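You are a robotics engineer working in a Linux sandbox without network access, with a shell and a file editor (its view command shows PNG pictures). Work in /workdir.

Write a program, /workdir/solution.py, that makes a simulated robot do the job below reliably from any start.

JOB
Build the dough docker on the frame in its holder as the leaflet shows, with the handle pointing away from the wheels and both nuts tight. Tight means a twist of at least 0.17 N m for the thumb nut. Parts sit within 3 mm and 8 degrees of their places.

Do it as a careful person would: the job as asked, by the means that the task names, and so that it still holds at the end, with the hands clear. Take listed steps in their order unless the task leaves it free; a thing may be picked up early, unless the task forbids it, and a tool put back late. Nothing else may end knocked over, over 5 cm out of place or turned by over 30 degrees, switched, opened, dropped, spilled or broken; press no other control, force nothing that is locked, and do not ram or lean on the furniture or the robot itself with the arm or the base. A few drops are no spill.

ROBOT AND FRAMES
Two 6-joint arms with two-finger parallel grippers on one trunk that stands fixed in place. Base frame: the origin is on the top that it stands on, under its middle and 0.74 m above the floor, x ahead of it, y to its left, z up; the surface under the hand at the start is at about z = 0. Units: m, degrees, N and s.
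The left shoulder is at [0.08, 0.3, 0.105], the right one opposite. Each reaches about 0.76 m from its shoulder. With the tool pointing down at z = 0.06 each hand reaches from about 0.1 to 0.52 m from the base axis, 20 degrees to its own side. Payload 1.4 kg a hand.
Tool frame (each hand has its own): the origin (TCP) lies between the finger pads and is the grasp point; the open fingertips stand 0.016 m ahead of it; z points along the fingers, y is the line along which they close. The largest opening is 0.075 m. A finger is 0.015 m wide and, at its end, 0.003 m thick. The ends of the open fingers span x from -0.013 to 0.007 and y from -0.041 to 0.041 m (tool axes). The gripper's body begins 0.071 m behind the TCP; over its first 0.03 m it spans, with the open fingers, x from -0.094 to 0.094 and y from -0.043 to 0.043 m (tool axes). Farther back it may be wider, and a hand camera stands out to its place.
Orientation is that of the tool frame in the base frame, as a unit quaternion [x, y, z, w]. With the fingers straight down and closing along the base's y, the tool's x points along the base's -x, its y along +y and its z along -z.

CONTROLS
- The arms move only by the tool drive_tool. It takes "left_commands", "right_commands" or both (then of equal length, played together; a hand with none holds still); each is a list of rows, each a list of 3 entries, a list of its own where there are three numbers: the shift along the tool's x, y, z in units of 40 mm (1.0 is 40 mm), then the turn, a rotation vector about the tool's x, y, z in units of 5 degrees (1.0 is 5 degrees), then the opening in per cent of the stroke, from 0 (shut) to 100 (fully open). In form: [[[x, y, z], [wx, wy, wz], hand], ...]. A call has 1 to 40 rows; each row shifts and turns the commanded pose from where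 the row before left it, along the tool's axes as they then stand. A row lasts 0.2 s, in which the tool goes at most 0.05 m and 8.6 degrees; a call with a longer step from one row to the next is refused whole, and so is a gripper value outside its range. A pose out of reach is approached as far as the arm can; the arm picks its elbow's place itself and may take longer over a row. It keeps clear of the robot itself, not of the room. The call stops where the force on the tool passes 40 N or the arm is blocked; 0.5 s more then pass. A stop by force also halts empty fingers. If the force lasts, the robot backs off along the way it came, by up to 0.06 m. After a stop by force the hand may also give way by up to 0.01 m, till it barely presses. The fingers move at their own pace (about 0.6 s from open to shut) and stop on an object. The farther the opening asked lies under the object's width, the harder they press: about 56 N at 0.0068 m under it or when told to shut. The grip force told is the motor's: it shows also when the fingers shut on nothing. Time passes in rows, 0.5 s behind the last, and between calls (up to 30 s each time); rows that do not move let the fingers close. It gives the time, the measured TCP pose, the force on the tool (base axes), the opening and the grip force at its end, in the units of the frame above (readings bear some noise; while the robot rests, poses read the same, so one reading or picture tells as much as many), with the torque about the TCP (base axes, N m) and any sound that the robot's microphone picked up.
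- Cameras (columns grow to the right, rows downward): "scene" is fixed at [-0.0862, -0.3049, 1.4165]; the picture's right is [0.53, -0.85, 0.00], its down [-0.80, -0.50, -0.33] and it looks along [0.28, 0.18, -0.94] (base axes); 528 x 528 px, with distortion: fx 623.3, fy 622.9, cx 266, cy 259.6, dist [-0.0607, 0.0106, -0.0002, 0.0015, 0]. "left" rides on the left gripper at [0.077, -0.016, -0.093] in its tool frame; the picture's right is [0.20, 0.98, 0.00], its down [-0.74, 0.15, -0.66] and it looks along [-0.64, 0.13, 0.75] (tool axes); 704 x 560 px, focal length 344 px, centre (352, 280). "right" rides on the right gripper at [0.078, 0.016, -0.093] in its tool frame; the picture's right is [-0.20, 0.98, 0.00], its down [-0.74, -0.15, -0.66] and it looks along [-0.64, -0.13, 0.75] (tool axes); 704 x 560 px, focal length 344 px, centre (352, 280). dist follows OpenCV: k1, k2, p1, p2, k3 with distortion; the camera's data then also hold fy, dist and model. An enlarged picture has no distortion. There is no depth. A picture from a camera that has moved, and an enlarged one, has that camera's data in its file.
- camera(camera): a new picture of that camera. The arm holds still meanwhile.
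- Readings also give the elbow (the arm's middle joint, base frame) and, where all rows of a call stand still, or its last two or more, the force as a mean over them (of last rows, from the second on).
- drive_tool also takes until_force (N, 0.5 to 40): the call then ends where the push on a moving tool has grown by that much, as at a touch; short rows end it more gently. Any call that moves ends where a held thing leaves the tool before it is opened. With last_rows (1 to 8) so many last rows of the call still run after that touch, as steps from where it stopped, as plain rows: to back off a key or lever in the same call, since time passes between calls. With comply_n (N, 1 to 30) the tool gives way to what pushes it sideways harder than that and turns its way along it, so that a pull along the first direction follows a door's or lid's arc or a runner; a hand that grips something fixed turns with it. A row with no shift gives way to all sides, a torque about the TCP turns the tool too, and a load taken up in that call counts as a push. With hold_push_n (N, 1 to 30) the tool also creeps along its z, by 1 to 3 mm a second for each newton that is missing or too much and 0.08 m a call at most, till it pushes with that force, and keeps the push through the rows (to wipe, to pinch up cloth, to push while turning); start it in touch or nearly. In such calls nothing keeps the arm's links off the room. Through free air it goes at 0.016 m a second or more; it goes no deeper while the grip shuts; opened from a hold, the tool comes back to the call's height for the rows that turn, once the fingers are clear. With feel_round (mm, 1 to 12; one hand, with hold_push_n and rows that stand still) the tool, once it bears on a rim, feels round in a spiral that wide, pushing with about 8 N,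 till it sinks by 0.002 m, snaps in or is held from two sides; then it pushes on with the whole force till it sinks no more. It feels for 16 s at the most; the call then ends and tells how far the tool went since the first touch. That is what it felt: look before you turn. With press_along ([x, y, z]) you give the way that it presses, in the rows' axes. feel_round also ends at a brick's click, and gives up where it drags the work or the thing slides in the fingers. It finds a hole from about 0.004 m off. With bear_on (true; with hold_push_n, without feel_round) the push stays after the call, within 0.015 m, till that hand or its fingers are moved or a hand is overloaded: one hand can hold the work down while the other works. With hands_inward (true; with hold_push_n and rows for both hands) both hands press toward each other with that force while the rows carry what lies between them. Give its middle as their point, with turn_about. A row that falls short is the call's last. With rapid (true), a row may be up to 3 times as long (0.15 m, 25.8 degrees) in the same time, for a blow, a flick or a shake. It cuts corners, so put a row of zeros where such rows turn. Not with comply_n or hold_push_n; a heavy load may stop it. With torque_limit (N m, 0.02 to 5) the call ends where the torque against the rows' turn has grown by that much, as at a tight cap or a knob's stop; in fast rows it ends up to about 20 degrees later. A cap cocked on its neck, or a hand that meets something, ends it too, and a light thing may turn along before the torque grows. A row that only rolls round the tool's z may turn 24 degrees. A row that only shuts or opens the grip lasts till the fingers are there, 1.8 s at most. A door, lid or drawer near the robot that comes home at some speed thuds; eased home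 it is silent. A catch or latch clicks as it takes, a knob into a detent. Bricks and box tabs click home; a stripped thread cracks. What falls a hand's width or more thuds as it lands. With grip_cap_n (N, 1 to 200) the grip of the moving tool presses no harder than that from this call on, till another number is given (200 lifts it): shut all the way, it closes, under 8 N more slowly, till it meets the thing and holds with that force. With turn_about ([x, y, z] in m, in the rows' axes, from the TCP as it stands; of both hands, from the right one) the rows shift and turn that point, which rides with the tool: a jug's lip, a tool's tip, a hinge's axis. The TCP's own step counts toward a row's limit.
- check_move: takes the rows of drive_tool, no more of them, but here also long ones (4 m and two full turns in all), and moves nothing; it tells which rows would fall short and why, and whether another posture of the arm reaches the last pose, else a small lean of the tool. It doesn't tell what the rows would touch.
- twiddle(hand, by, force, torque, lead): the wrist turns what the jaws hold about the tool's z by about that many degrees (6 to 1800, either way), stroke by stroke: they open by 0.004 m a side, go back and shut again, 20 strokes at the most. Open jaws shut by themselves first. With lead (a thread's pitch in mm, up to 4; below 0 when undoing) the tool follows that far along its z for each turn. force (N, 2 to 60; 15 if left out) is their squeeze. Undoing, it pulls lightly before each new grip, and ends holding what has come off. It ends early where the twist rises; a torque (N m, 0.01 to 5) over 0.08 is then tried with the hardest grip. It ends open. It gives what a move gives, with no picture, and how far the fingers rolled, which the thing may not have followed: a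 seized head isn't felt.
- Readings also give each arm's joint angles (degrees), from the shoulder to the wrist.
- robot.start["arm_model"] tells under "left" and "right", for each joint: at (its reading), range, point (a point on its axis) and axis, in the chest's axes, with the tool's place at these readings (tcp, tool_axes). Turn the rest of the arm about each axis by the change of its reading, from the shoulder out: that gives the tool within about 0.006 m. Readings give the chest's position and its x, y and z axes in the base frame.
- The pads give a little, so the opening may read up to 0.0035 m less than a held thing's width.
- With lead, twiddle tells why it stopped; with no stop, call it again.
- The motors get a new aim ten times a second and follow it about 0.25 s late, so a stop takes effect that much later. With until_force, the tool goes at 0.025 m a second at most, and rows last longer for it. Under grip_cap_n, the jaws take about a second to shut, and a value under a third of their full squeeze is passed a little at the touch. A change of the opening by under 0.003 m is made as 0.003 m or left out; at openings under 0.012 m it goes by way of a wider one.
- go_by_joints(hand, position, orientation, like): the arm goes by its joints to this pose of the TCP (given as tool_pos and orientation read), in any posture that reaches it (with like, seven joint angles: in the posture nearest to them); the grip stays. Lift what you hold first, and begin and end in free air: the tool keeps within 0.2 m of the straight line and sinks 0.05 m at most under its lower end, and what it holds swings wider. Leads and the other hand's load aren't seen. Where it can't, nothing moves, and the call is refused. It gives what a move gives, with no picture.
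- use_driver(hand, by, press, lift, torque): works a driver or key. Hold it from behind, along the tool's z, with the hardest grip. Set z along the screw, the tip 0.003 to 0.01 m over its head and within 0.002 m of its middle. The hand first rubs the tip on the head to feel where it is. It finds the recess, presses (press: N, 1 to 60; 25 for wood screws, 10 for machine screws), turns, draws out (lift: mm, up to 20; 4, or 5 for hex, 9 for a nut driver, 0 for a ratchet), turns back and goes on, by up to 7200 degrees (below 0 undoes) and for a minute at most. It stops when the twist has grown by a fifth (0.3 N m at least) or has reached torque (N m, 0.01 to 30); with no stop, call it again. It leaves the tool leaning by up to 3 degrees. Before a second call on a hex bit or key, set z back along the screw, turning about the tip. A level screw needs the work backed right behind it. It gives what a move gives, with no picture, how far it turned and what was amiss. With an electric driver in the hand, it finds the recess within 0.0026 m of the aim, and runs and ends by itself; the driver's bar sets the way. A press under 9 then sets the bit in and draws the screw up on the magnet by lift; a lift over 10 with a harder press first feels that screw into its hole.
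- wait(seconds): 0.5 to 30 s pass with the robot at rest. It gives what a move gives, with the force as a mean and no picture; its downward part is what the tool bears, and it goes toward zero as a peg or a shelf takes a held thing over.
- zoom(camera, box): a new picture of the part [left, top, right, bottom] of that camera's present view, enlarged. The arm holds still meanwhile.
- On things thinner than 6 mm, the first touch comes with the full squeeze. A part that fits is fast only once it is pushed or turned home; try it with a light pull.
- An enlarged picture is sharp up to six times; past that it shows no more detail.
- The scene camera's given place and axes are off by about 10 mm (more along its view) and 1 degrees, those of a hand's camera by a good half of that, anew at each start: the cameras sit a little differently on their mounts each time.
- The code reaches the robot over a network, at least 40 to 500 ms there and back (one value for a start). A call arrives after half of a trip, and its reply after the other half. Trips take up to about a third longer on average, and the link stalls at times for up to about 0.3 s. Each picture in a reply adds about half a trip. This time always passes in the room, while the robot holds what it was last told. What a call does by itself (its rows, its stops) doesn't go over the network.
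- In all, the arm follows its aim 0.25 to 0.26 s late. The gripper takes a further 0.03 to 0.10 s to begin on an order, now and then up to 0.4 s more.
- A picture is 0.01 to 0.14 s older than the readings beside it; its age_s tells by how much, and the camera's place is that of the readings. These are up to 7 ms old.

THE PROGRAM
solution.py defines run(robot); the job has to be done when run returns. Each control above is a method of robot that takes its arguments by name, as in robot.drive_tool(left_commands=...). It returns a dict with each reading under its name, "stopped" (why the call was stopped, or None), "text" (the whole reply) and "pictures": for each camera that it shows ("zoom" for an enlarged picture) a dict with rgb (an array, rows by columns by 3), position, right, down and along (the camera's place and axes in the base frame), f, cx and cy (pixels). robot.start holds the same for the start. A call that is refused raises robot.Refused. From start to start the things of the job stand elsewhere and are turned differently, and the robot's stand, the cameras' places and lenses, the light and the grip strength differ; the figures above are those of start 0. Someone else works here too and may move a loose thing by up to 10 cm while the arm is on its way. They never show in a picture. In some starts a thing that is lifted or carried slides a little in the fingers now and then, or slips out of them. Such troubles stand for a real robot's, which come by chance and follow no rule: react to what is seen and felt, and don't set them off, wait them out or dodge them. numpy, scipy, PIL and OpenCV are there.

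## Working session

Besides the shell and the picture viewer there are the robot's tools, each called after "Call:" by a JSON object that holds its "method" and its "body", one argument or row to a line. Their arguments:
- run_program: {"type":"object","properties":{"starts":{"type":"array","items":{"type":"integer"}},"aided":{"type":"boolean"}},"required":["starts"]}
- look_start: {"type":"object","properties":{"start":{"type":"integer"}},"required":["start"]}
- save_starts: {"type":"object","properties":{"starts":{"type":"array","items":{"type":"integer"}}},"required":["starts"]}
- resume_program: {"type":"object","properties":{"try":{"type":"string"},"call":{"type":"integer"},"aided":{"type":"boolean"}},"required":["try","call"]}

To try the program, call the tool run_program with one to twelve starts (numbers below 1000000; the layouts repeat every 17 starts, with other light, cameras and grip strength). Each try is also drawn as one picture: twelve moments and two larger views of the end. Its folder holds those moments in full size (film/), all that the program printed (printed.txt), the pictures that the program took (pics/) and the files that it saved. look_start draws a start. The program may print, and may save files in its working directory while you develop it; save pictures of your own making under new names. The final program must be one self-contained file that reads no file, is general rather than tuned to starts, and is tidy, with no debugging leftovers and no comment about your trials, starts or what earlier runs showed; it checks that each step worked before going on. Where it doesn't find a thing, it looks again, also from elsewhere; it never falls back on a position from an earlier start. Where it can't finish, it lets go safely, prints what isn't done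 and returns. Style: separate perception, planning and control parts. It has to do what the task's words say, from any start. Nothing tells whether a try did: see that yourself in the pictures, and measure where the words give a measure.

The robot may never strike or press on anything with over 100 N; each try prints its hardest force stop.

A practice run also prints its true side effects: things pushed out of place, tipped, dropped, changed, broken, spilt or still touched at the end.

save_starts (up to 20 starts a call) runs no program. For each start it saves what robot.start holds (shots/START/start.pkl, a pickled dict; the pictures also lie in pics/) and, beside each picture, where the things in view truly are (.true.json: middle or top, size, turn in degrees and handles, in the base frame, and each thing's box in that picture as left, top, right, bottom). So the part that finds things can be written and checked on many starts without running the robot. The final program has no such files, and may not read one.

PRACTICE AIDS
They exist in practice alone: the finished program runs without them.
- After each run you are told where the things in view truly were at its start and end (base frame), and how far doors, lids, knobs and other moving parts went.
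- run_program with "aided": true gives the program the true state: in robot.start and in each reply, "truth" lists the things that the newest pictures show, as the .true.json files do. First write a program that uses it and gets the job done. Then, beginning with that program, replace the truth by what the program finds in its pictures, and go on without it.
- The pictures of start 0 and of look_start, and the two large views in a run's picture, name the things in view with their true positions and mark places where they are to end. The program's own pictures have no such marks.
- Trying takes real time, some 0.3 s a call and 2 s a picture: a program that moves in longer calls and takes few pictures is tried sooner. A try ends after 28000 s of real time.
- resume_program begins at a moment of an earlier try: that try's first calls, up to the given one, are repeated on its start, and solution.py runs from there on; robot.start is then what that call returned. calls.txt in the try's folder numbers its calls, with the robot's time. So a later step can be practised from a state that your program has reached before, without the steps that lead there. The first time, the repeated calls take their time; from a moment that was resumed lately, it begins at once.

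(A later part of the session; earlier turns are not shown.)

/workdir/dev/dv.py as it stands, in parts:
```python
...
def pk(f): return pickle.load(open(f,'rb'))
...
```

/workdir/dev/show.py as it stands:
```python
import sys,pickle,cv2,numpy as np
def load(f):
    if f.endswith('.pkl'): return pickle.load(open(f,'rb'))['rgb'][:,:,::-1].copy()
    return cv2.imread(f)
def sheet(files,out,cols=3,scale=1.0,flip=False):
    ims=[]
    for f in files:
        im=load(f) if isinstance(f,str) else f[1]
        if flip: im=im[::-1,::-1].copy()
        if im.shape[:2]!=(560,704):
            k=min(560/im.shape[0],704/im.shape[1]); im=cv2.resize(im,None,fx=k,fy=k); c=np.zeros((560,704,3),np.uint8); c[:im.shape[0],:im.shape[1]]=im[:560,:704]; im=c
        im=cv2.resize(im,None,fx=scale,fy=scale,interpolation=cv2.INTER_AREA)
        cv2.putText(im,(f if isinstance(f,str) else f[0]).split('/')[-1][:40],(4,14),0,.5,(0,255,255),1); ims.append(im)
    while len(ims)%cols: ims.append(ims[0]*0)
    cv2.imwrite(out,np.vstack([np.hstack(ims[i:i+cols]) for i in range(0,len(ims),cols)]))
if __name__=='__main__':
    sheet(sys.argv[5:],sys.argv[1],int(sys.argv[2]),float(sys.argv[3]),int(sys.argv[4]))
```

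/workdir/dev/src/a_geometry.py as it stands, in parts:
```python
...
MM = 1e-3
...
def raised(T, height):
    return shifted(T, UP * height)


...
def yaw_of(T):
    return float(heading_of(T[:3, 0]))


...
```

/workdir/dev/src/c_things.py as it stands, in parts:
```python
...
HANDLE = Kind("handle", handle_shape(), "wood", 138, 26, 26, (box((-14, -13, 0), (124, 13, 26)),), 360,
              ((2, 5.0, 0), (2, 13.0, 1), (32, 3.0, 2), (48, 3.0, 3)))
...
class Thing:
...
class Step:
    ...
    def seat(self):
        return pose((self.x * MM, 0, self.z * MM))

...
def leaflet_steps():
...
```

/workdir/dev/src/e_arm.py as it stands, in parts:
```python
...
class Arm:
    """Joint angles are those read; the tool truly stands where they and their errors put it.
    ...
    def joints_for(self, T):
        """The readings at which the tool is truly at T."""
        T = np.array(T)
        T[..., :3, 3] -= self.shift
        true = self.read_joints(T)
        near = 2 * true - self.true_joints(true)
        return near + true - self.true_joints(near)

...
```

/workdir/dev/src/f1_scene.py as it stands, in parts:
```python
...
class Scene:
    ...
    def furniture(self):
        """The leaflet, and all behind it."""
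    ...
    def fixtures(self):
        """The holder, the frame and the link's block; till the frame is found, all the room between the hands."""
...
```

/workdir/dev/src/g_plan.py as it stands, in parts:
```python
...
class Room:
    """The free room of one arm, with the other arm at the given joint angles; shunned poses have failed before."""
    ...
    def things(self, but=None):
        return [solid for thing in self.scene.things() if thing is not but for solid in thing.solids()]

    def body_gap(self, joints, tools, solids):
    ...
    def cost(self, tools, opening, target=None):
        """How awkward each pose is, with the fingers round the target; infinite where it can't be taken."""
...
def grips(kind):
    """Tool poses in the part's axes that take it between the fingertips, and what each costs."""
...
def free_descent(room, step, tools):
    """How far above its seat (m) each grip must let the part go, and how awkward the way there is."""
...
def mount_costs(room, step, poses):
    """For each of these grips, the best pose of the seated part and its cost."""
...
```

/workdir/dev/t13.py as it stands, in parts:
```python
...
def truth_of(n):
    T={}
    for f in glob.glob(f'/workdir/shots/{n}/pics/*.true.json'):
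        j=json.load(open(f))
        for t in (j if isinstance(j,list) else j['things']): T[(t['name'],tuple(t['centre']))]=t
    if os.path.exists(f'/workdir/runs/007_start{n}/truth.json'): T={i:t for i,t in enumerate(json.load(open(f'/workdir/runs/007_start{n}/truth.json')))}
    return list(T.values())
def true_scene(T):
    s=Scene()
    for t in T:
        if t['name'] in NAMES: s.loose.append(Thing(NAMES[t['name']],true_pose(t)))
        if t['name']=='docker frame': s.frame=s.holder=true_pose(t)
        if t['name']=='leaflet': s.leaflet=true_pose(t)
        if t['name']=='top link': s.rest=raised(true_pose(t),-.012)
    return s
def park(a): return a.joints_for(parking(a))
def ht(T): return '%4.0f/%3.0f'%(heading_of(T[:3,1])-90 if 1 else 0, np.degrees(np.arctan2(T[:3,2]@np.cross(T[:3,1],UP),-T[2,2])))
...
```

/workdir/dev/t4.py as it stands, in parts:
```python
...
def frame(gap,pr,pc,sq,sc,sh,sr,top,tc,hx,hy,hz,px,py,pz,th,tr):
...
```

```bash
cd /workdir/runs; awk '/PLAN handle/{f=1} f' 020_start7/log.txt | grep -v settle | head -60 | cut -c1-190
```

```text
 519   639 PLAN handle on the square post, 43 mm up left [ 0.2 -0.1] 28/10 37.0 False
 524   651 sight handle 0.69 [-0.8 -8.2  1.9] est-true [ 1.7 -4.4  1.9] yaw -0.6 true tilt 0 est 0.0
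 526   653 sight handle 0.7 [-0.3  0.4 -0.2] est-true [ 1.5 -4.1  1.6] yaw -0.7 true tilt 0 est 0.0
 528   655 sight handle 0.69 [-0.8 -0.2  0.8] est-true [ 0.7 -4.2  2.5] yaw -0.6 true tilt 0 est 0.0
 529   657 gripped 25.6 23.0
 531   658 held 0.73 347 [ 0.8  0.4 -0.1] [-0.7  0.2 -0.7] est-true [ 2.7 -3.1  3. ] yaw -0.3 true tilt 1 est 0.4
 534   663 held 0.68 345 [ 0.3  0.2 -0.3] [-0.3 -0.3 -0.2] est-true [ 0.2 -3.8  0.2] yaw -1.0 true tilt 1 est 0.6
 538   669 PLAN handle on the square post, 43 mm up right [0.2 0.2] -60/-40 29.4 True
 543   682 sight handle 0.74 [-4.   6.1  1.3] est-true [-1.4  3.5  1.3] yaw -0.3 true tilt 0 est 0.0
 545   683 sight handle 0.72 [ 0.2 -0.3  0.6] est-true [-1.3  3.2  1.9] yaw -0.3 true tilt 0 est 0.0
 548   686 sight handle 0.72 [ 0.2 -0.1 -0.4] est-true [-1.1  3.   1.6] yaw -0.4 true tilt 0 est 0.0
 550   689 gripped 24.8 22.6
 552   691 held 0.72 270 [ 0.8  0.  -0.1] [ 0.9  0.3 -0.2] est-true [0.8 2.9 0.8] yaw -0.5 true tilt 0 est 0.2
 552   691 seat -90/-40 inf
 555   699 held 0.69 261 [-0.3 -0.3  0.1] [0.6 0.8 0.2] est-true [0.9 3.3 0.3] yaw 0.9 true tilt 1 est 0.5
 559   704 PLAN handle on the square post, 43 mm up right [ 0.2 -0.1] 120/-40 27.0 True
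 562   708 sight handle 0.72 [-1.2  1.   1.4] est-true [0.1 4.1 1.4] yaw 0.7 true tilt 0 est 0.0
 565   711 sight handle 0.74 [ 0.3 -0.3 -0.5] est-true [0.5 3.9 0.9] yaw 0.5 true tilt 0 est 0.0
 569   716 gripped 24.8 22.8
 571   717 held 0.68 234 [-1.2  0.4  4.2] [ 0.2  2.2 -0.2] est-true [0.9 3.4 2.9] yaw 0.4 true tilt 0 est 1.8
 571   717 seat -90/-38 inf
 574   718 held 0.66 234 [-0.1 -0.   0.3] [-0.1  0.4 -0. ] est-true [0.9 3.1 3. ] yaw -0.3 true tilt 3 est 0.5
 578   724 PLAN handle on the square post, 43 mm up right [ 0.2 -0.1] 120/-40 27.0 True
 581   728 sight handle 0.74 [ 0.7 -1.9  1.1] est-true [-0.2  4.6  1.1] yaw 1.1 true tilt 0 est 0.0
 584   731 sight handle 0.74 [-0.4  0.1 -0.2] est-true [-0.5  4.7  0.9] yaw 1.0 true tilt 0 est 0.0
 588   736 gripped 24.8 22.3
 590   737 held 0.63 235 [-0.2  0.   0.1] [-0.3 -1.3 -0.1] est-true [0.4 4.4 2.3] yaw -0.1 true tilt 0 est 1.6
 590   737 seat -90/-41 4.25
 595   751 held 0.54 284 [-0.5 -0.4 -1.7] [ 1.4 -2.5  1. ] est-true [-0.4  1.6 -1.6] yaw 1.2 true tilt 2 est 3.1
 595   751 frame 0.39 662 [ 25.4   0.7 161.7] lean [-2.5 -0.9] est-true [-0.2 -1.5 -2.9] yaw 0.0 true tilt 0 est 0.5
 596   751 watch 0.49 0.58 184 [ 25.6  -0.1 164.7] lean [-0.4 -1.1]
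 596   751 fused [ 25.8   0.8 164.4] lean [-1.2 -0.7] true mid [ 82.    2.  176.5] tilt 2 frame tilt 0
 598   754 held 0.65 289 [0.4 0.9 0.4] [ 2.1 -1.7 -0.6] est-true [ 0.3 -1.1 -1.3] yaw -0.4 true tilt 1 est 3.2
 598   754 frame 0.43 693 [ 24.5   1.7 146.9] lean [-2.4 -1.7] est-true [ 0.4 -2.7 -3.5] yaw -0.3 true tilt 0 est 0.4
 599   754 watch 0.49 0.56 267 [ 24.    0.1 148.8] lean [0.3 0.2]
 599   754 fused [ 24.2   2.1 148.3] lean [-0.6 -0.9] true mid [ 80.    1.  160.5] tilt 1 frame tilt 0
 602   759 held 0.64 287 [0.1 0.1 0.1] [ 0.9 -1.8 -0.6] est-true [-0.3 -0.1 -1.1] yaw 0.2 true tilt 1 est 2.5
 602   759 frame 0.48 743 [ 25.7   1.1 133.9] lean [-2.4 -0.7] est-true [-0.1 -2.  -3.8] yaw -0.6 true tilt 0 est 0.0
 603   759 watch 0.52 0.55 264 [ 26.3   0.1 135.5] lean [0.6 0.1]
 603   759 fused [ 26.1   1.1 135.4] lean [-0.3 -0.3] true mid [ 82.   -0.  146.5] tilt 1 frame tilt 0
 603   759 EDGE 150.0 None 135.39 [-0.2 -2.1  3.2]
 608   765 held 0.64 288 [-0.  0. -0.] [ 0.4 -2.1  0.7] est-true [-0.6  1.  -1.3] yaw -0.0 true tilt 2 est 1.4
 608   765 frame 0.5 716 [ 25.5   1.4 128.9] lean [-1.3 -0.4] est-true [-1.7  0.3 -3.9] yaw -0.1 true tilt 0 est 0.1
 609   765 watch 0.53 0.57 266 [ 25.8   0.  130.4] lean [2.3 0.3]
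 609   765 fused [ 25.7   1.5 130.1] lean [ 1.1 -0. ] true mid [ 81.   -0.  140.5] tilt 2 frame tilt 0
 609   765 EDGE 133.0 None 130.11 [-1.3 -0.1 -3.7]
 611   768 held 0.66 287 [ 0.1  0.  -0. ] [ 0.5 -2.5  0.3] est-true [-0.9  1.1 -0.7] yaw -0.1 true tilt 3 est 1.4
 611   768 frame 0.48 774 [ 25.5   1.9 137.2] lean [-1.3 -0.5] est-true [-1.7  0.2 -3.7] yaw -0.0 true tilt 0 est 0.1
 612   768 watch 0.53 0.6 265 [ 25.7   0.9 138.5] lean [2.  1.7]
 612   768 fused [ 25.6   2.  138.3] lean [1.  0.4] true mid [ 81.    1.  148.5] tilt 2 frame tilt 0
 614   771 held 0.65 289 [-0.1 -0.   0. ] [ 0.8 -2.   0.2] est-true [-1.1  0.9 -1.3] yaw 0.2 true tilt 2 est 2.3
 614   771 frame 0.48 764 [ 24.7   0.7 135.6] lean [-2.1 -0.9] est-true [-0.8  0.2 -3.4] yaw -0.0 true tilt 0 est 0.0
 615   771 watch 0.53 0.53 266 [ 25.3   0.2 137.5] lean [ 1.2 -0.2]
 615   771 fused [ 25.1   0.8 137.4] lean [ 0.1 -0.5] true mid [ 80.    1.  148.5] tilt 2 frame tilt 0
 618   776 held 0.65 288 [0.  0.  0.1] [ 0.4 -2.3  0.6] est-true [-0.5  1.  -1.4] yaw 0.5 true tilt 2 est 1.9
 618   776 frame 0.49 725 [ 25.2   0.6 129. ] lean [-1.6 -0.6] est-true [-1.4 -0.4 -3.6] yaw -0.0 true tilt 0 est 0.1
 619   776 watch 0.5 0.55 266 [ 25.5  -0.1 130.5] lean [1.9 0.4]
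 619   776 fused [ 25.4   0.7 130.4] lean [ 0.8 -0.1] true mid [ 82.   -0.  141.5] tilt 2 frame tilt 0
 619   776 EDGE 133.0 None 130.38 [-1.1 -1.1 -3.8]
 621   779 held 0.66 288 [0. 0. 0.] [ 0.5 -2.2  0.3] est-true [-0.8  1.  -1. ] yaw 0.3 true tilt 2 est 1.8
```

```bash
cd /workdir/runs; awk '/PLAN handle/{f=1} f' 020_start0/log.txt | grep -v "settle\|  held\| held \| frame \| watch " | head -60 | cut -c1-190; echo; awk '/PLAN handle/{f=1} f' 020_start0/log.txt | grep "fused\|EDGE" | head -40 | cut -c1-150; grep -h "POST" 020_start*/log.txt | cut -c1-100
```

```text
 377   405 PLAN handle on the square post, 43 mm up right [ 0.4 -0.2] -83/30 7.7 True
 380   413 sight handle 0.74 [-0.4 -5.9 -1.2] est-true [-0.4 -2.7 -1.2] yaw 0.2 true tilt 0 est 0.0
 382   414 sight handle 0.74 [0.4 0.3 0.7] est-true [-0.1 -2.5 -0.5] yaw 0.3 true tilt 0 est 0.0
 385   417 sight handle 0.75 [-0.   2.6 -0.7] est-true [-0.4  0.1 -1.2] yaw 0.5 true tilt 0 est 0.0
 389   421 gripped 25.6 22.0
 391   423 seat 90/29 inf
 398   435 PLAN handle on the square post, 43 mm up right [0.3 0.1] 60/35 0.9 True
 401   436 sight handle 0.69 [3.1 1.1 2.1] est-true [0.4 4.5 2.1] yaw -0.8 true tilt 0 est 0.0
 403   437 sight handle 0.71 [ 0.3 -0.4 -0.2] est-true [0.6 4.1 1.8] yaw -0.9 true tilt 0 est 0.0
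 405   439 sight handle 0.67 [-2.5 -1.8 -0.3] est-true [-1.4  2.1  1.5] yaw -0.4 true tilt 0 est 0.0
 408   443 gripped 25.6 22.4
 410   444 seat 89/34 0.68
 415   450 glance right [ 0.3 -0.1  0.2] 40/15 1
 418   454 glance right [ 0.3 -0.1  0.2] 110/15 1
 418   454 found handle 0.71 [362.4  44.7] 90 est-true [-1.6  1.7  0. ] yaw 0.4 true tilt 90 est 90.0
 418   454 SETBACK no hand can take it where it is thought to lie
 421   459 glance right [ 0.3 -0.1  0.2] 110/15 1
 421   459 found handle 0.65 [361.6  49.1] 0 est-true [-2.4  6.1  0. ] yaw 0.7 true tilt 90 est 0.0
 421   459 PLAN handle on the square post, 43 mm up right [0.4 0.1] 81/35 1.1 True
 424   465 sight handle 0.61 [ 2.4 -1.7 -0.1] est-true [-1.1  4.6 -0.1] yaw -0.4 true tilt 90 est 0.0
 426   467 sight handle 0.56 [-1.5 -2.5  0.1] est-true [-1.8  2.  -0. ] yaw 0.4 true tilt 90 est 0.0
 430   472 gripped 25.8 23.1
 432   473 seat 90/34 0.79
 445   488 EDGE 150.0 None 150.04 [  1.4  -0.5 -11.3]
 455   499 EDGE 150.0 None 150.46 [ -0.1   0.2 -12.5]
 466   510 EDGE 150.0 None 150.34 [ -0.3   0.4 -11.7]
 478   522 EDGE 150.0 None 150.47 [ -0.3  -1.9 -11.7]
 487   535 SETBACK the handle does not go onto its post
 487   535 seat 89/34 0.68
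 500   549 EDGE 150.0 None 150.45 [ 0.   0.3 -9.7]
 511   559 EDGE 150.0 None 150.47 [  0.8   0.9 -11.7]
 523   570 EDGE 150.0 None 150.05 [ -0.   -1.2 -11.7]
 534   580 EDGE 150.0 None 150.22 [  0.   -0.4 -11.7]
 543   594 SETBACK the handle does not go onto its post
 543   594 seat 89/39 0.58
 557   608 EDGE 150.0 None 149.71 [-0.3  0.2 -8.1]
 567   619 EDGE 150.0 None 150.23 [ -0.1   0.3 -11.9]
 577   628 EDGE 150.0 None 150.23 [ -0.8  -1.7 -12.5]
 587   638 EDGE 150.0 None 150.01 [  0.5  -0.9 -11.1]
 596   651 SETBACK the handle does not go onto its post
 596   651 seat 90/34 1.32
 609   663 EDGE 150.0 None 150.24 [ -2.1  -0.7 -11.1]
 620   673 EDGE 150.0 None 150.19 [  0.2  -0.9 -12.4]
 630   682 EDGE 150.0 None 150.6 [  0.8  -1.4 -12. ]
 641   693 EDGE 150.0 None 150.38 [  0.5   0.5 -12.1]
 650   707 SETBACK the handle does not go onto its post
 659   721 END real 1622 cpu 157

 438   481 fused [ 30.2  -1.8 165.9] lean [-0.9  0.2] true mid [ 85.    0.5 179.5] tilt 88 frame tilt 0
 441   484 fused [ 23.9  -0.4 152.9] lean [-0.6  0.3] true mid [ 79.9   4.4 165.5] tilt 88 frame tilt 0
 445   488 fused [ 27.2   1.8 150. ] lean [ 1.3 -0.4] true mid [ 82.9   4.4 162.5] tilt 90 frame tilt 0
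 445   488 EDGE 150.0 None 150.04 [  1.4  -0.5 -11.3]
 448   491 fused [ 27.7   0.8 154.9] lean [ 1.4 -0.7] true mid [ 83.    3.4 166.5] tilt 90 frame tilt 0
 451   494 fused [ 28.8  -2.1 154.5] lean [-0.5  0.7] true mid [ 83.   -0.6 167.5] tilt 89 frame tilt 0
 455   499 fused [ 24.8   2.3 150.5] lean [ 1.3 -2.3] true mid [ 79.9   4.4 162.5] tilt 91 frame tilt 0
 455   499 EDGE 150.0 None 150.46 [ -0.1   0.2 -12.5]
 458   502 fused [ 25.2   1.9 155.6] lean [ 1.1 -1.8] true mid [ 80.9   4.4 167.5] tilt 91 frame tilt 0
 461   505 fused [ 26.2   0.6 155.7] lean [-0.4  0.6] true mid [ 81.    0.4 169.5] tilt 89 frame tilt 0
 466   510 fused [ 25.9  -0.5 150.3] lean [ 0.3 -1.9] true mid [ 81.    0.4 162.5] tilt 91 frame tilt 0
 466   510 EDGE 150.0 None 150.34 [ -0.3   0.4 -11.7]
 469   513 fused [ 26.6  -1.3 154.7] lean [ 0.7 -2.1] true mid [ 81.   -0.6 166.5] tilt 91 frame tilt 0
 472   516 fused [ 24.6   0.  155.6] lean [-0.6  1.3] true mid [ 79.    1.4 169.5] tilt 89 frame tilt 0
 478   522 fused [ 24.    0.3 150.5] lean [ 2.1 -2.7] true mid [ 80.    0.  161.5] tilt 92 frame tilt 0
 478   522 EDGE 150.0 None 150.47 [ -0.3  -1.9 -11.7]
 481   525 fused [ 23.9   1.2 155. ] lean [ 1.7 -2.6] true mid [ 79.    1.  166.5] tilt 92 frame tilt 0
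 484   528 fused [ 26.    0.6 155.2] lean [ 0.  -0.6] true mid [ 81.    1.  168.5] tilt 90 frame tilt 0
 493   541 fused [ 28.   -3.  169.4] lean [-0.5  0. ] true mid [ 83.   -3.  182.5] tilt 89 frame tilt 0
 496   544 fused [ 25.1   1.8 154.4] lean [-0.2  1.6] true mid [ 80.    3.  167.5] tilt 89 frame tilt 0
 500   549 fused [ 27.2   1.5 150.4] lean [ 1.2 -2.2] true mid [ 82.    1.  162.5] tilt 91 frame tilt 0
 500   549 EDGE 150.0 None 150.45 [ 0.   0.3 -9.7]
 503   551 fused [ 27.5   0.6 155.8] lean [ 1.  -2.1] true mid [ 83.    0.  167.5] tilt 91 frame tilt 0
 506   554 fused [ 26.    1.4 155.9] lean [0.4 0. ] true mid [ 81.    1.  168.5] tilt 89 frame tilt 0
 511   559 fused [ 26.3  -1.1 150.5] lean [ 0.5 -1.4] true mid [ 81.   -2.  162.5] tilt 90 frame tilt 0
 511   559 EDGE 150.0 None 150.47 [  0.8   0.9 -11.7]
 514   562 fused [ 27.1  -2.2 155.5] lean [-0.1 -0.2] true mid [ 82.   -2.  168.5] tilt 90 frame tilt 0
 517   564 fused [ 24.2  -0.9 155.7] lean [ 0.6 -0.8] true mid [ 79.    1.  167.5] tilt 90 frame tilt 0
 523   570 fused [ 26.    2.6 150. ] lean [ 1.3 -1.3] true mid [ 81.    3.  162.5] tilt 91 frame tilt 0
 523   570 EDGE 150.0 None 150.05 [ -0.   -1.2 -11.7]
 526   573 fused [ 26.    2.9 153.7] lean [ 1.  -0.5] true mid [ 81.    3.  165.5] tilt 91 frame tilt 0
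 529   575 fused [ 25.9   0.6 155.2] lean [ 0.  -1.2] true mid [ 81.    0.  167.5] tilt 90 frame tilt 0
 534   580 fused [ 24.4   0.2 150.2] lean [ 1.1 -1.3] true mid [ 80.    1.  162.5] tilt 91 frame tilt 0
 534   580 EDGE 150.0 None 150.22 [  0.   -0.4 -11.7]
 537   583 fused [ 25.5   0.3 149.2] lean [-5.5 -0.3] true mid [ 80.   -1.  165.5] tilt 90 frame tilt 0
 540   586 fused [ 25.4  -3.5 156. ] lean [1.4 0.3] true mid [ 81.   -3.  164.5] tilt 90 frame tilt 0
 549   599 fused [ 21.6   2.8 168.3] lean [-0.9  1.7] true mid [ 77.    0.  180.5] tilt 89 frame tilt 0
 552   602 fused [ 25.8  -2.6 154.3] lean [-1.   0.7] true mid [ 81.   -2.  164.5] tilt 91 frame tilt 0
 557   608 fused [ 26.3   5.3 149.7] lean [ 6.7 -2.1] true mid [ 82.    4.  156.5] tilt 92 frame tilt 0
 557   608 EDGE 150.0 None 149.71 [-0.3  0.2 -8.1]
 123   124 POST 0.55 249 0.73 [-26.2   0.1  21.1] lean [-0.2 -0.5] seat 21.0
 153   154 POST 0.73 175 0.64 [-26.    0.4  35.1] lean [-0.2 -0.2] seat 35.0
 181   185 POST 0.53 254 0.62 [-25.9   0.5  44.9] lean [-0.2 -0.1] seat 45.0
 208   213 POST 0.7 173 0.61 [-26.1   0.5  58.7] lean [-0.3 -0.2] seat 59.0
 238   242 POST 0.64 254 0.62 [-26.    0.1  68.9] lean [-0.1  0. ] seat 69.0
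 267   272 POST 0.72 175 0.57 [-25.8  -0.1  82.9] lean [-0.1 -0.1] seat 83.0
 297   308 POST 0.65 253 0.54 [-26.3  -0.2  92.9] lean [-0.1  0.4] seat 93.0
 323   339 POST 0.72 174 0.48 [-26.3  -0.1 106.8] lean [-0.1 -0.1] seat 107.0
 346   364 POST 0.57 265 0.45 [-25.9  -0.3 116.8] lean [0.4 0.4] seat 117.0
 376   402 POST 0.71 224 0.54 [26.6 -0.2 21.6] lean [-0.1 -0.2] seat 21.0
 229   295 POST 0.51 37 0.63 [-26.2   0.2  21.4] lean [-0.8  0.9] seat 21.0
 268   339 POST 0.68 171 0.59 [-25.8   0.4  34.9] lean [-0.2 -0.4] seat 35.0
 307   384 POST 0.51 225 0.58 [-26.2  -0.6  45.9] lean [-0.1 -0.3] seat 45.0
 341   422 POST 0.68 173 0.48 [-25.8   0.4  58.9] lean [-0.  0.] seat 59.0
 369   454 POST 0.54 251 0.53 [-26.7  -0.5  69.4] lean [ 0.1 -0. ] seat 69.0
 396   485 POST 0.65 173 0.48 [-25.8   0.9  82.7] lean [0.  0.1] seat 83.0
 428   525 POST 0.65 254 0.55 [-25.7  -0.1  92.9] lean [ 0.1 -0. ] seat 93.0
 456   557 POST 0.71 174 0.52 [-26.1   0.4 106.8] lean [0.1 0.2] seat 107.0
 486   594 POST 0.56 261 0.45 [-26.   -1.  117.2] lean [-0.1  0. ] seat 117.0
 518   636 POST 0.78 228 0.56 [26.6 -0.9 21.8] lean [-0.1 -0.3] seat 21.0
```

```bash
cd /workdir/runs; ls 020_start7/dbg | awk '$0>"0595"' | grep jpg | head -12; cd /workdir/dev; python show.py /tmp/s.png 2 1 1 ../runs/020_start7/dbg/0602_aim.jpg ../runs/020_start7/dbg/0603_watch.jpg ../runs/020_start7/dbg/0608_aim.jpg ../runs/020_start7/dbg/0609_watch.jpg
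```

```text
0595_aim.jpg
0596_watch.jpg
0598_aim.jpg
0599_watch.jpg
0602_aim.jpg
0603_watch.jpg
0608_aim.jpg
0609_watch.jpg
0611_aim.jpg
0612_watch.jpg
0614_aim.jpg
0615_watch.jpg
```

View /tmp/s.png

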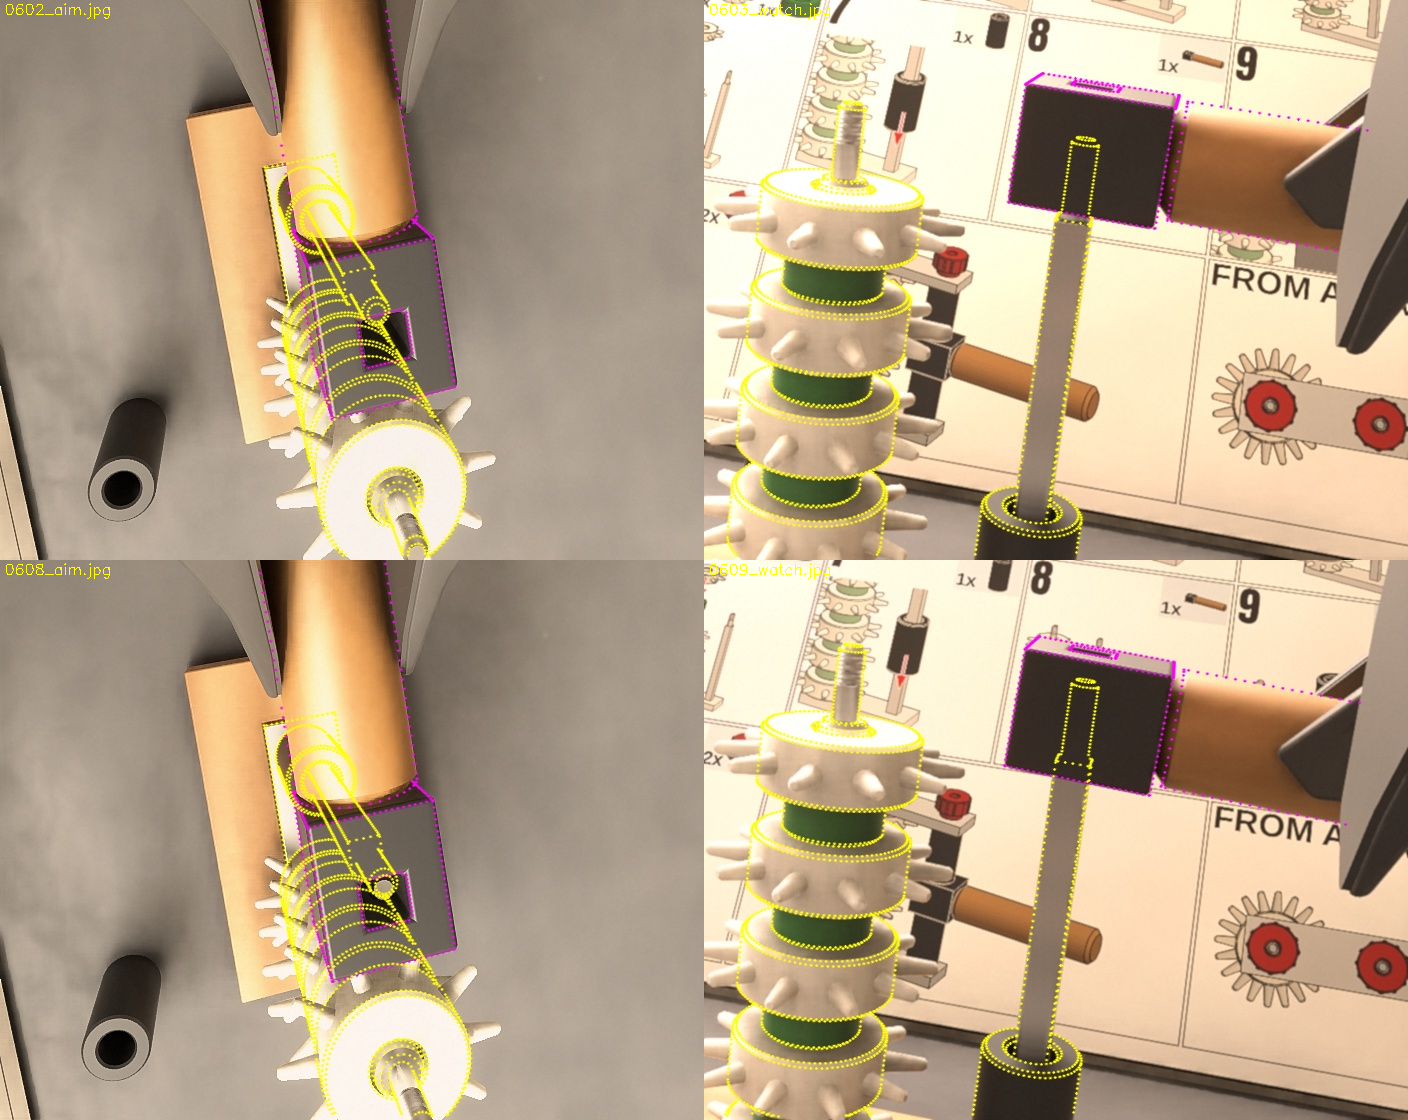

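```bash
cd /workdir/dev; export OMP_NUM_THREADS=1; cat > t35.py <<'E'
from t13 import *
np.set_printoptions(precision=1,linewidth=220)
for n in map(int,sys.argv[1:]):
    st=pk(f'/workdir/shots/{n}/start.pkl'); arms=[Arm(h,st) for h in ('left','right')]; s=true_scene(truth_of(n)); steps=leaflet_steps()
    for step in steps[:10]:
        s.loose.remove([x for x in s.loose if x.kind is step.kind][0]) if [x for x in s.loose if x.kind is step.kind] else 0; s.mounted.append(Thing(step.kind,s.frame@step.seat))
    step=steps[10]; G=grips(HANDLE)[0]; print('layout',n,s.frame[:2,3]*1e3,yaw_of(s.frame),'leaflet',s.leaflet[:2,3]*1e3 if s.leaflet is not None else None)
    for a,b in (arms,arms[::-1]):
        r=Room(a,s,b,park(b)); c=mount_costs(r,step,G)[1].reshape(4,2,-1); left,worst=free_descent(r,step,s.frame@step.seat@G)
        for i in range(4):
            for h in range(2):
                if np.isfinite(c[i,h]).any(): print(' ',a.side,HANDLE.sites[i][:2],h*180,' '.join('%d:%.0f'%(t,x) for t,x in zip(range(-50,61,5),c[i,h]) if np.isfinite(x)))
    if n==7:
        a,b=arms[::-1]; r=Room(a,s,b,park(b))
        for k in (16,17,18,19):
            for h in (64,100,172):
                T=raised(s.frame@step.seat,(h-64)*MM)@G[23+k]; q=a.joints_for(T[None]); print(ht(T),h,q[0],r.cost(T[None],34),[round(r.body_gap(q,T[None],S)[0]/MM) for S in ([],s.furniture(),r.things(),s.fixtures())])
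E
python t35.py 0 7 2 11 13 15
```

```text
layout 0 [450. -10.] -89.99999999999999 leaflet [591.5 -44. ]
  right (2, 5.0) 0 -50:3 -45:2 -40:2 -35:2 -30:3 -25:4
  right (2, 5.0) 180 40:1 45:1 50:1 55:1 60:1
  right (2, 13.0) 0 -50:3 -45:2 -40:2 -35:2 -30:3
  right (2, 13.0) 180 40:3 45:1 50:1 55:1 60:1
  right (32, 3.0) 0 -50:2 -45:1 -40:1 -35:1 -30:2 -25:3
  right (32, 3.0) 180 40:1 45:1 50:1 55:1 60:1
  right (48, 3.0) 0 -50:2 -45:1 -40:1 -35:1 -30:2 -25:4
  right (48, 3.0) 180 40:2 45:1 50:1 55:1 60:1
layout 7 [450. -60.] -89.99999999999999 leaflet None
  right (2, 5.0) 0 -50:2 -45:1 -40:1 -35:1 -30:2 -25:4
  right (2, 5.0) 180 40:2 45:1 50:1 55:1 60:1
  right (2, 13.0) 0 -50:2 -45:1 -40:1 -35:2 -30:3
  right (2, 13.0) 180 40:4 45:2 50:1 55:1 60:1
  right (32, 3.0) 0 -50:1 -45:1 -40:1 -35:2 -30:3
  right (32, 3.0) 180 40:3 45:2 50:1 55:1 60:1
  right (48, 3.0) 0 -50:1 -45:1 -40:2 -35:2 -30:4
  right (48, 3.0) 180 45:3 50:2 55:2 60:2
-270/ 30 64 [ 22.5  30.5  74.9  61.8  27.6 -64.4] [inf] [30, 30, 30, 3]
-270/ 30 100 [ 22.5  30.9  66.1  70.2  27.6 -64.4] [0.6] [30, 30, 30, 30]
-270/ 30 172 [ 22.5  38.8  35.9  92.5  27.6 -64.4] [inf] [30, 30, 30, 30]
-270/ 35 64 [ 20.5  28.8  78.7  58.4  32.6 -65.4] [2.3] [30, 30, 30, 8]
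-270/ 35 100 [ 20.5  28.8  70.5  66.6  32.6 -65.4] [0.6] [30, 30, 30, 30]
-270/ 35 172 [ 20.5  34.5  44.6  86.8  32.6 -65.4] [inf] [30, 30, 30, 30]
-270/ 40 64 [ 18.6  27.4  82.3  55.1  37.7 -66.3] [1.4] [30, 30, 30, 11]
-270/ 40 100 [ 18.6  27.1  74.6  63.1  37.7 -66.3] [0.8] [30, 30, 30, 30]
-270/ 40 172 [ 18.6  31.2  51.6  82.   37.7 -66.3] [2.3] [30, 30, 30, 30]
-270/ 45 64 [ 16.6  26.3  85.7  51.8  42.8 -67.1] [0.9] [30, 30, 30, 14]
-270/ 45 100 [ 16.6  25.7  78.4  59.7  42.8 -67.1] [0.9] [30, 30, 30, 30]
-270/ 45 172 [ 16.6  28.6  57.5  77.7  42.8 -67.1] [1.] [30, 30, 30, 30]
layout 2 [400. -60.] -89.99999999999999 leaflet [540.5 -57.7]
  right (2, 5.0) 0 -50:2 -45:1 -40:1 -35:1 -30:1 -25:1 -20:3
  right (2, 5.0) 180 30:2 35:1 40:1 45:1 50:1 55:1 60:1
  right (2, 13.0) 0 -50:2 -45:1 -40:1 -35:1 -30:1 -25:2 -20:4
  right (2, 13.0) 180 30:3 35:1 40:1 45:1 50:1 55:1 60:1
  right (32, 3.0) 0 -50:1 -45:1 -40:1 -35:1 -30:1 -25:2 -20:3
  right (32, 3.0) 180 30:2 35:1 40:1 45:1 50:1 55:1 60:1
  right (48, 3.0) 0 -50:1 -45:1 -40:1 -35:1 -30:1 -25:2 -20:3
  right (48, 3.0) 180 30:3 35:2 40:1 45:1 50:1 55:1 60:2
layout 11 [467. -42.] -45.00000000000001 leaflet [610.    8.6]
layout 13 [467. -42.] -45.00000000000001 leaflet [570.2  50.4]
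layout 15 [450.  90.] -89.99999999999999 leaflet None
  right (2, 5.0) 180 50:1 55:1 60:1
  right (2, 13.0) 180 50:1 55:1 60:1
  right (32, 3.0) 180 45:1 50:1 55:1 60:1
  right (48, 3.0) 180 45:1 50:1 55:1 60:1
```

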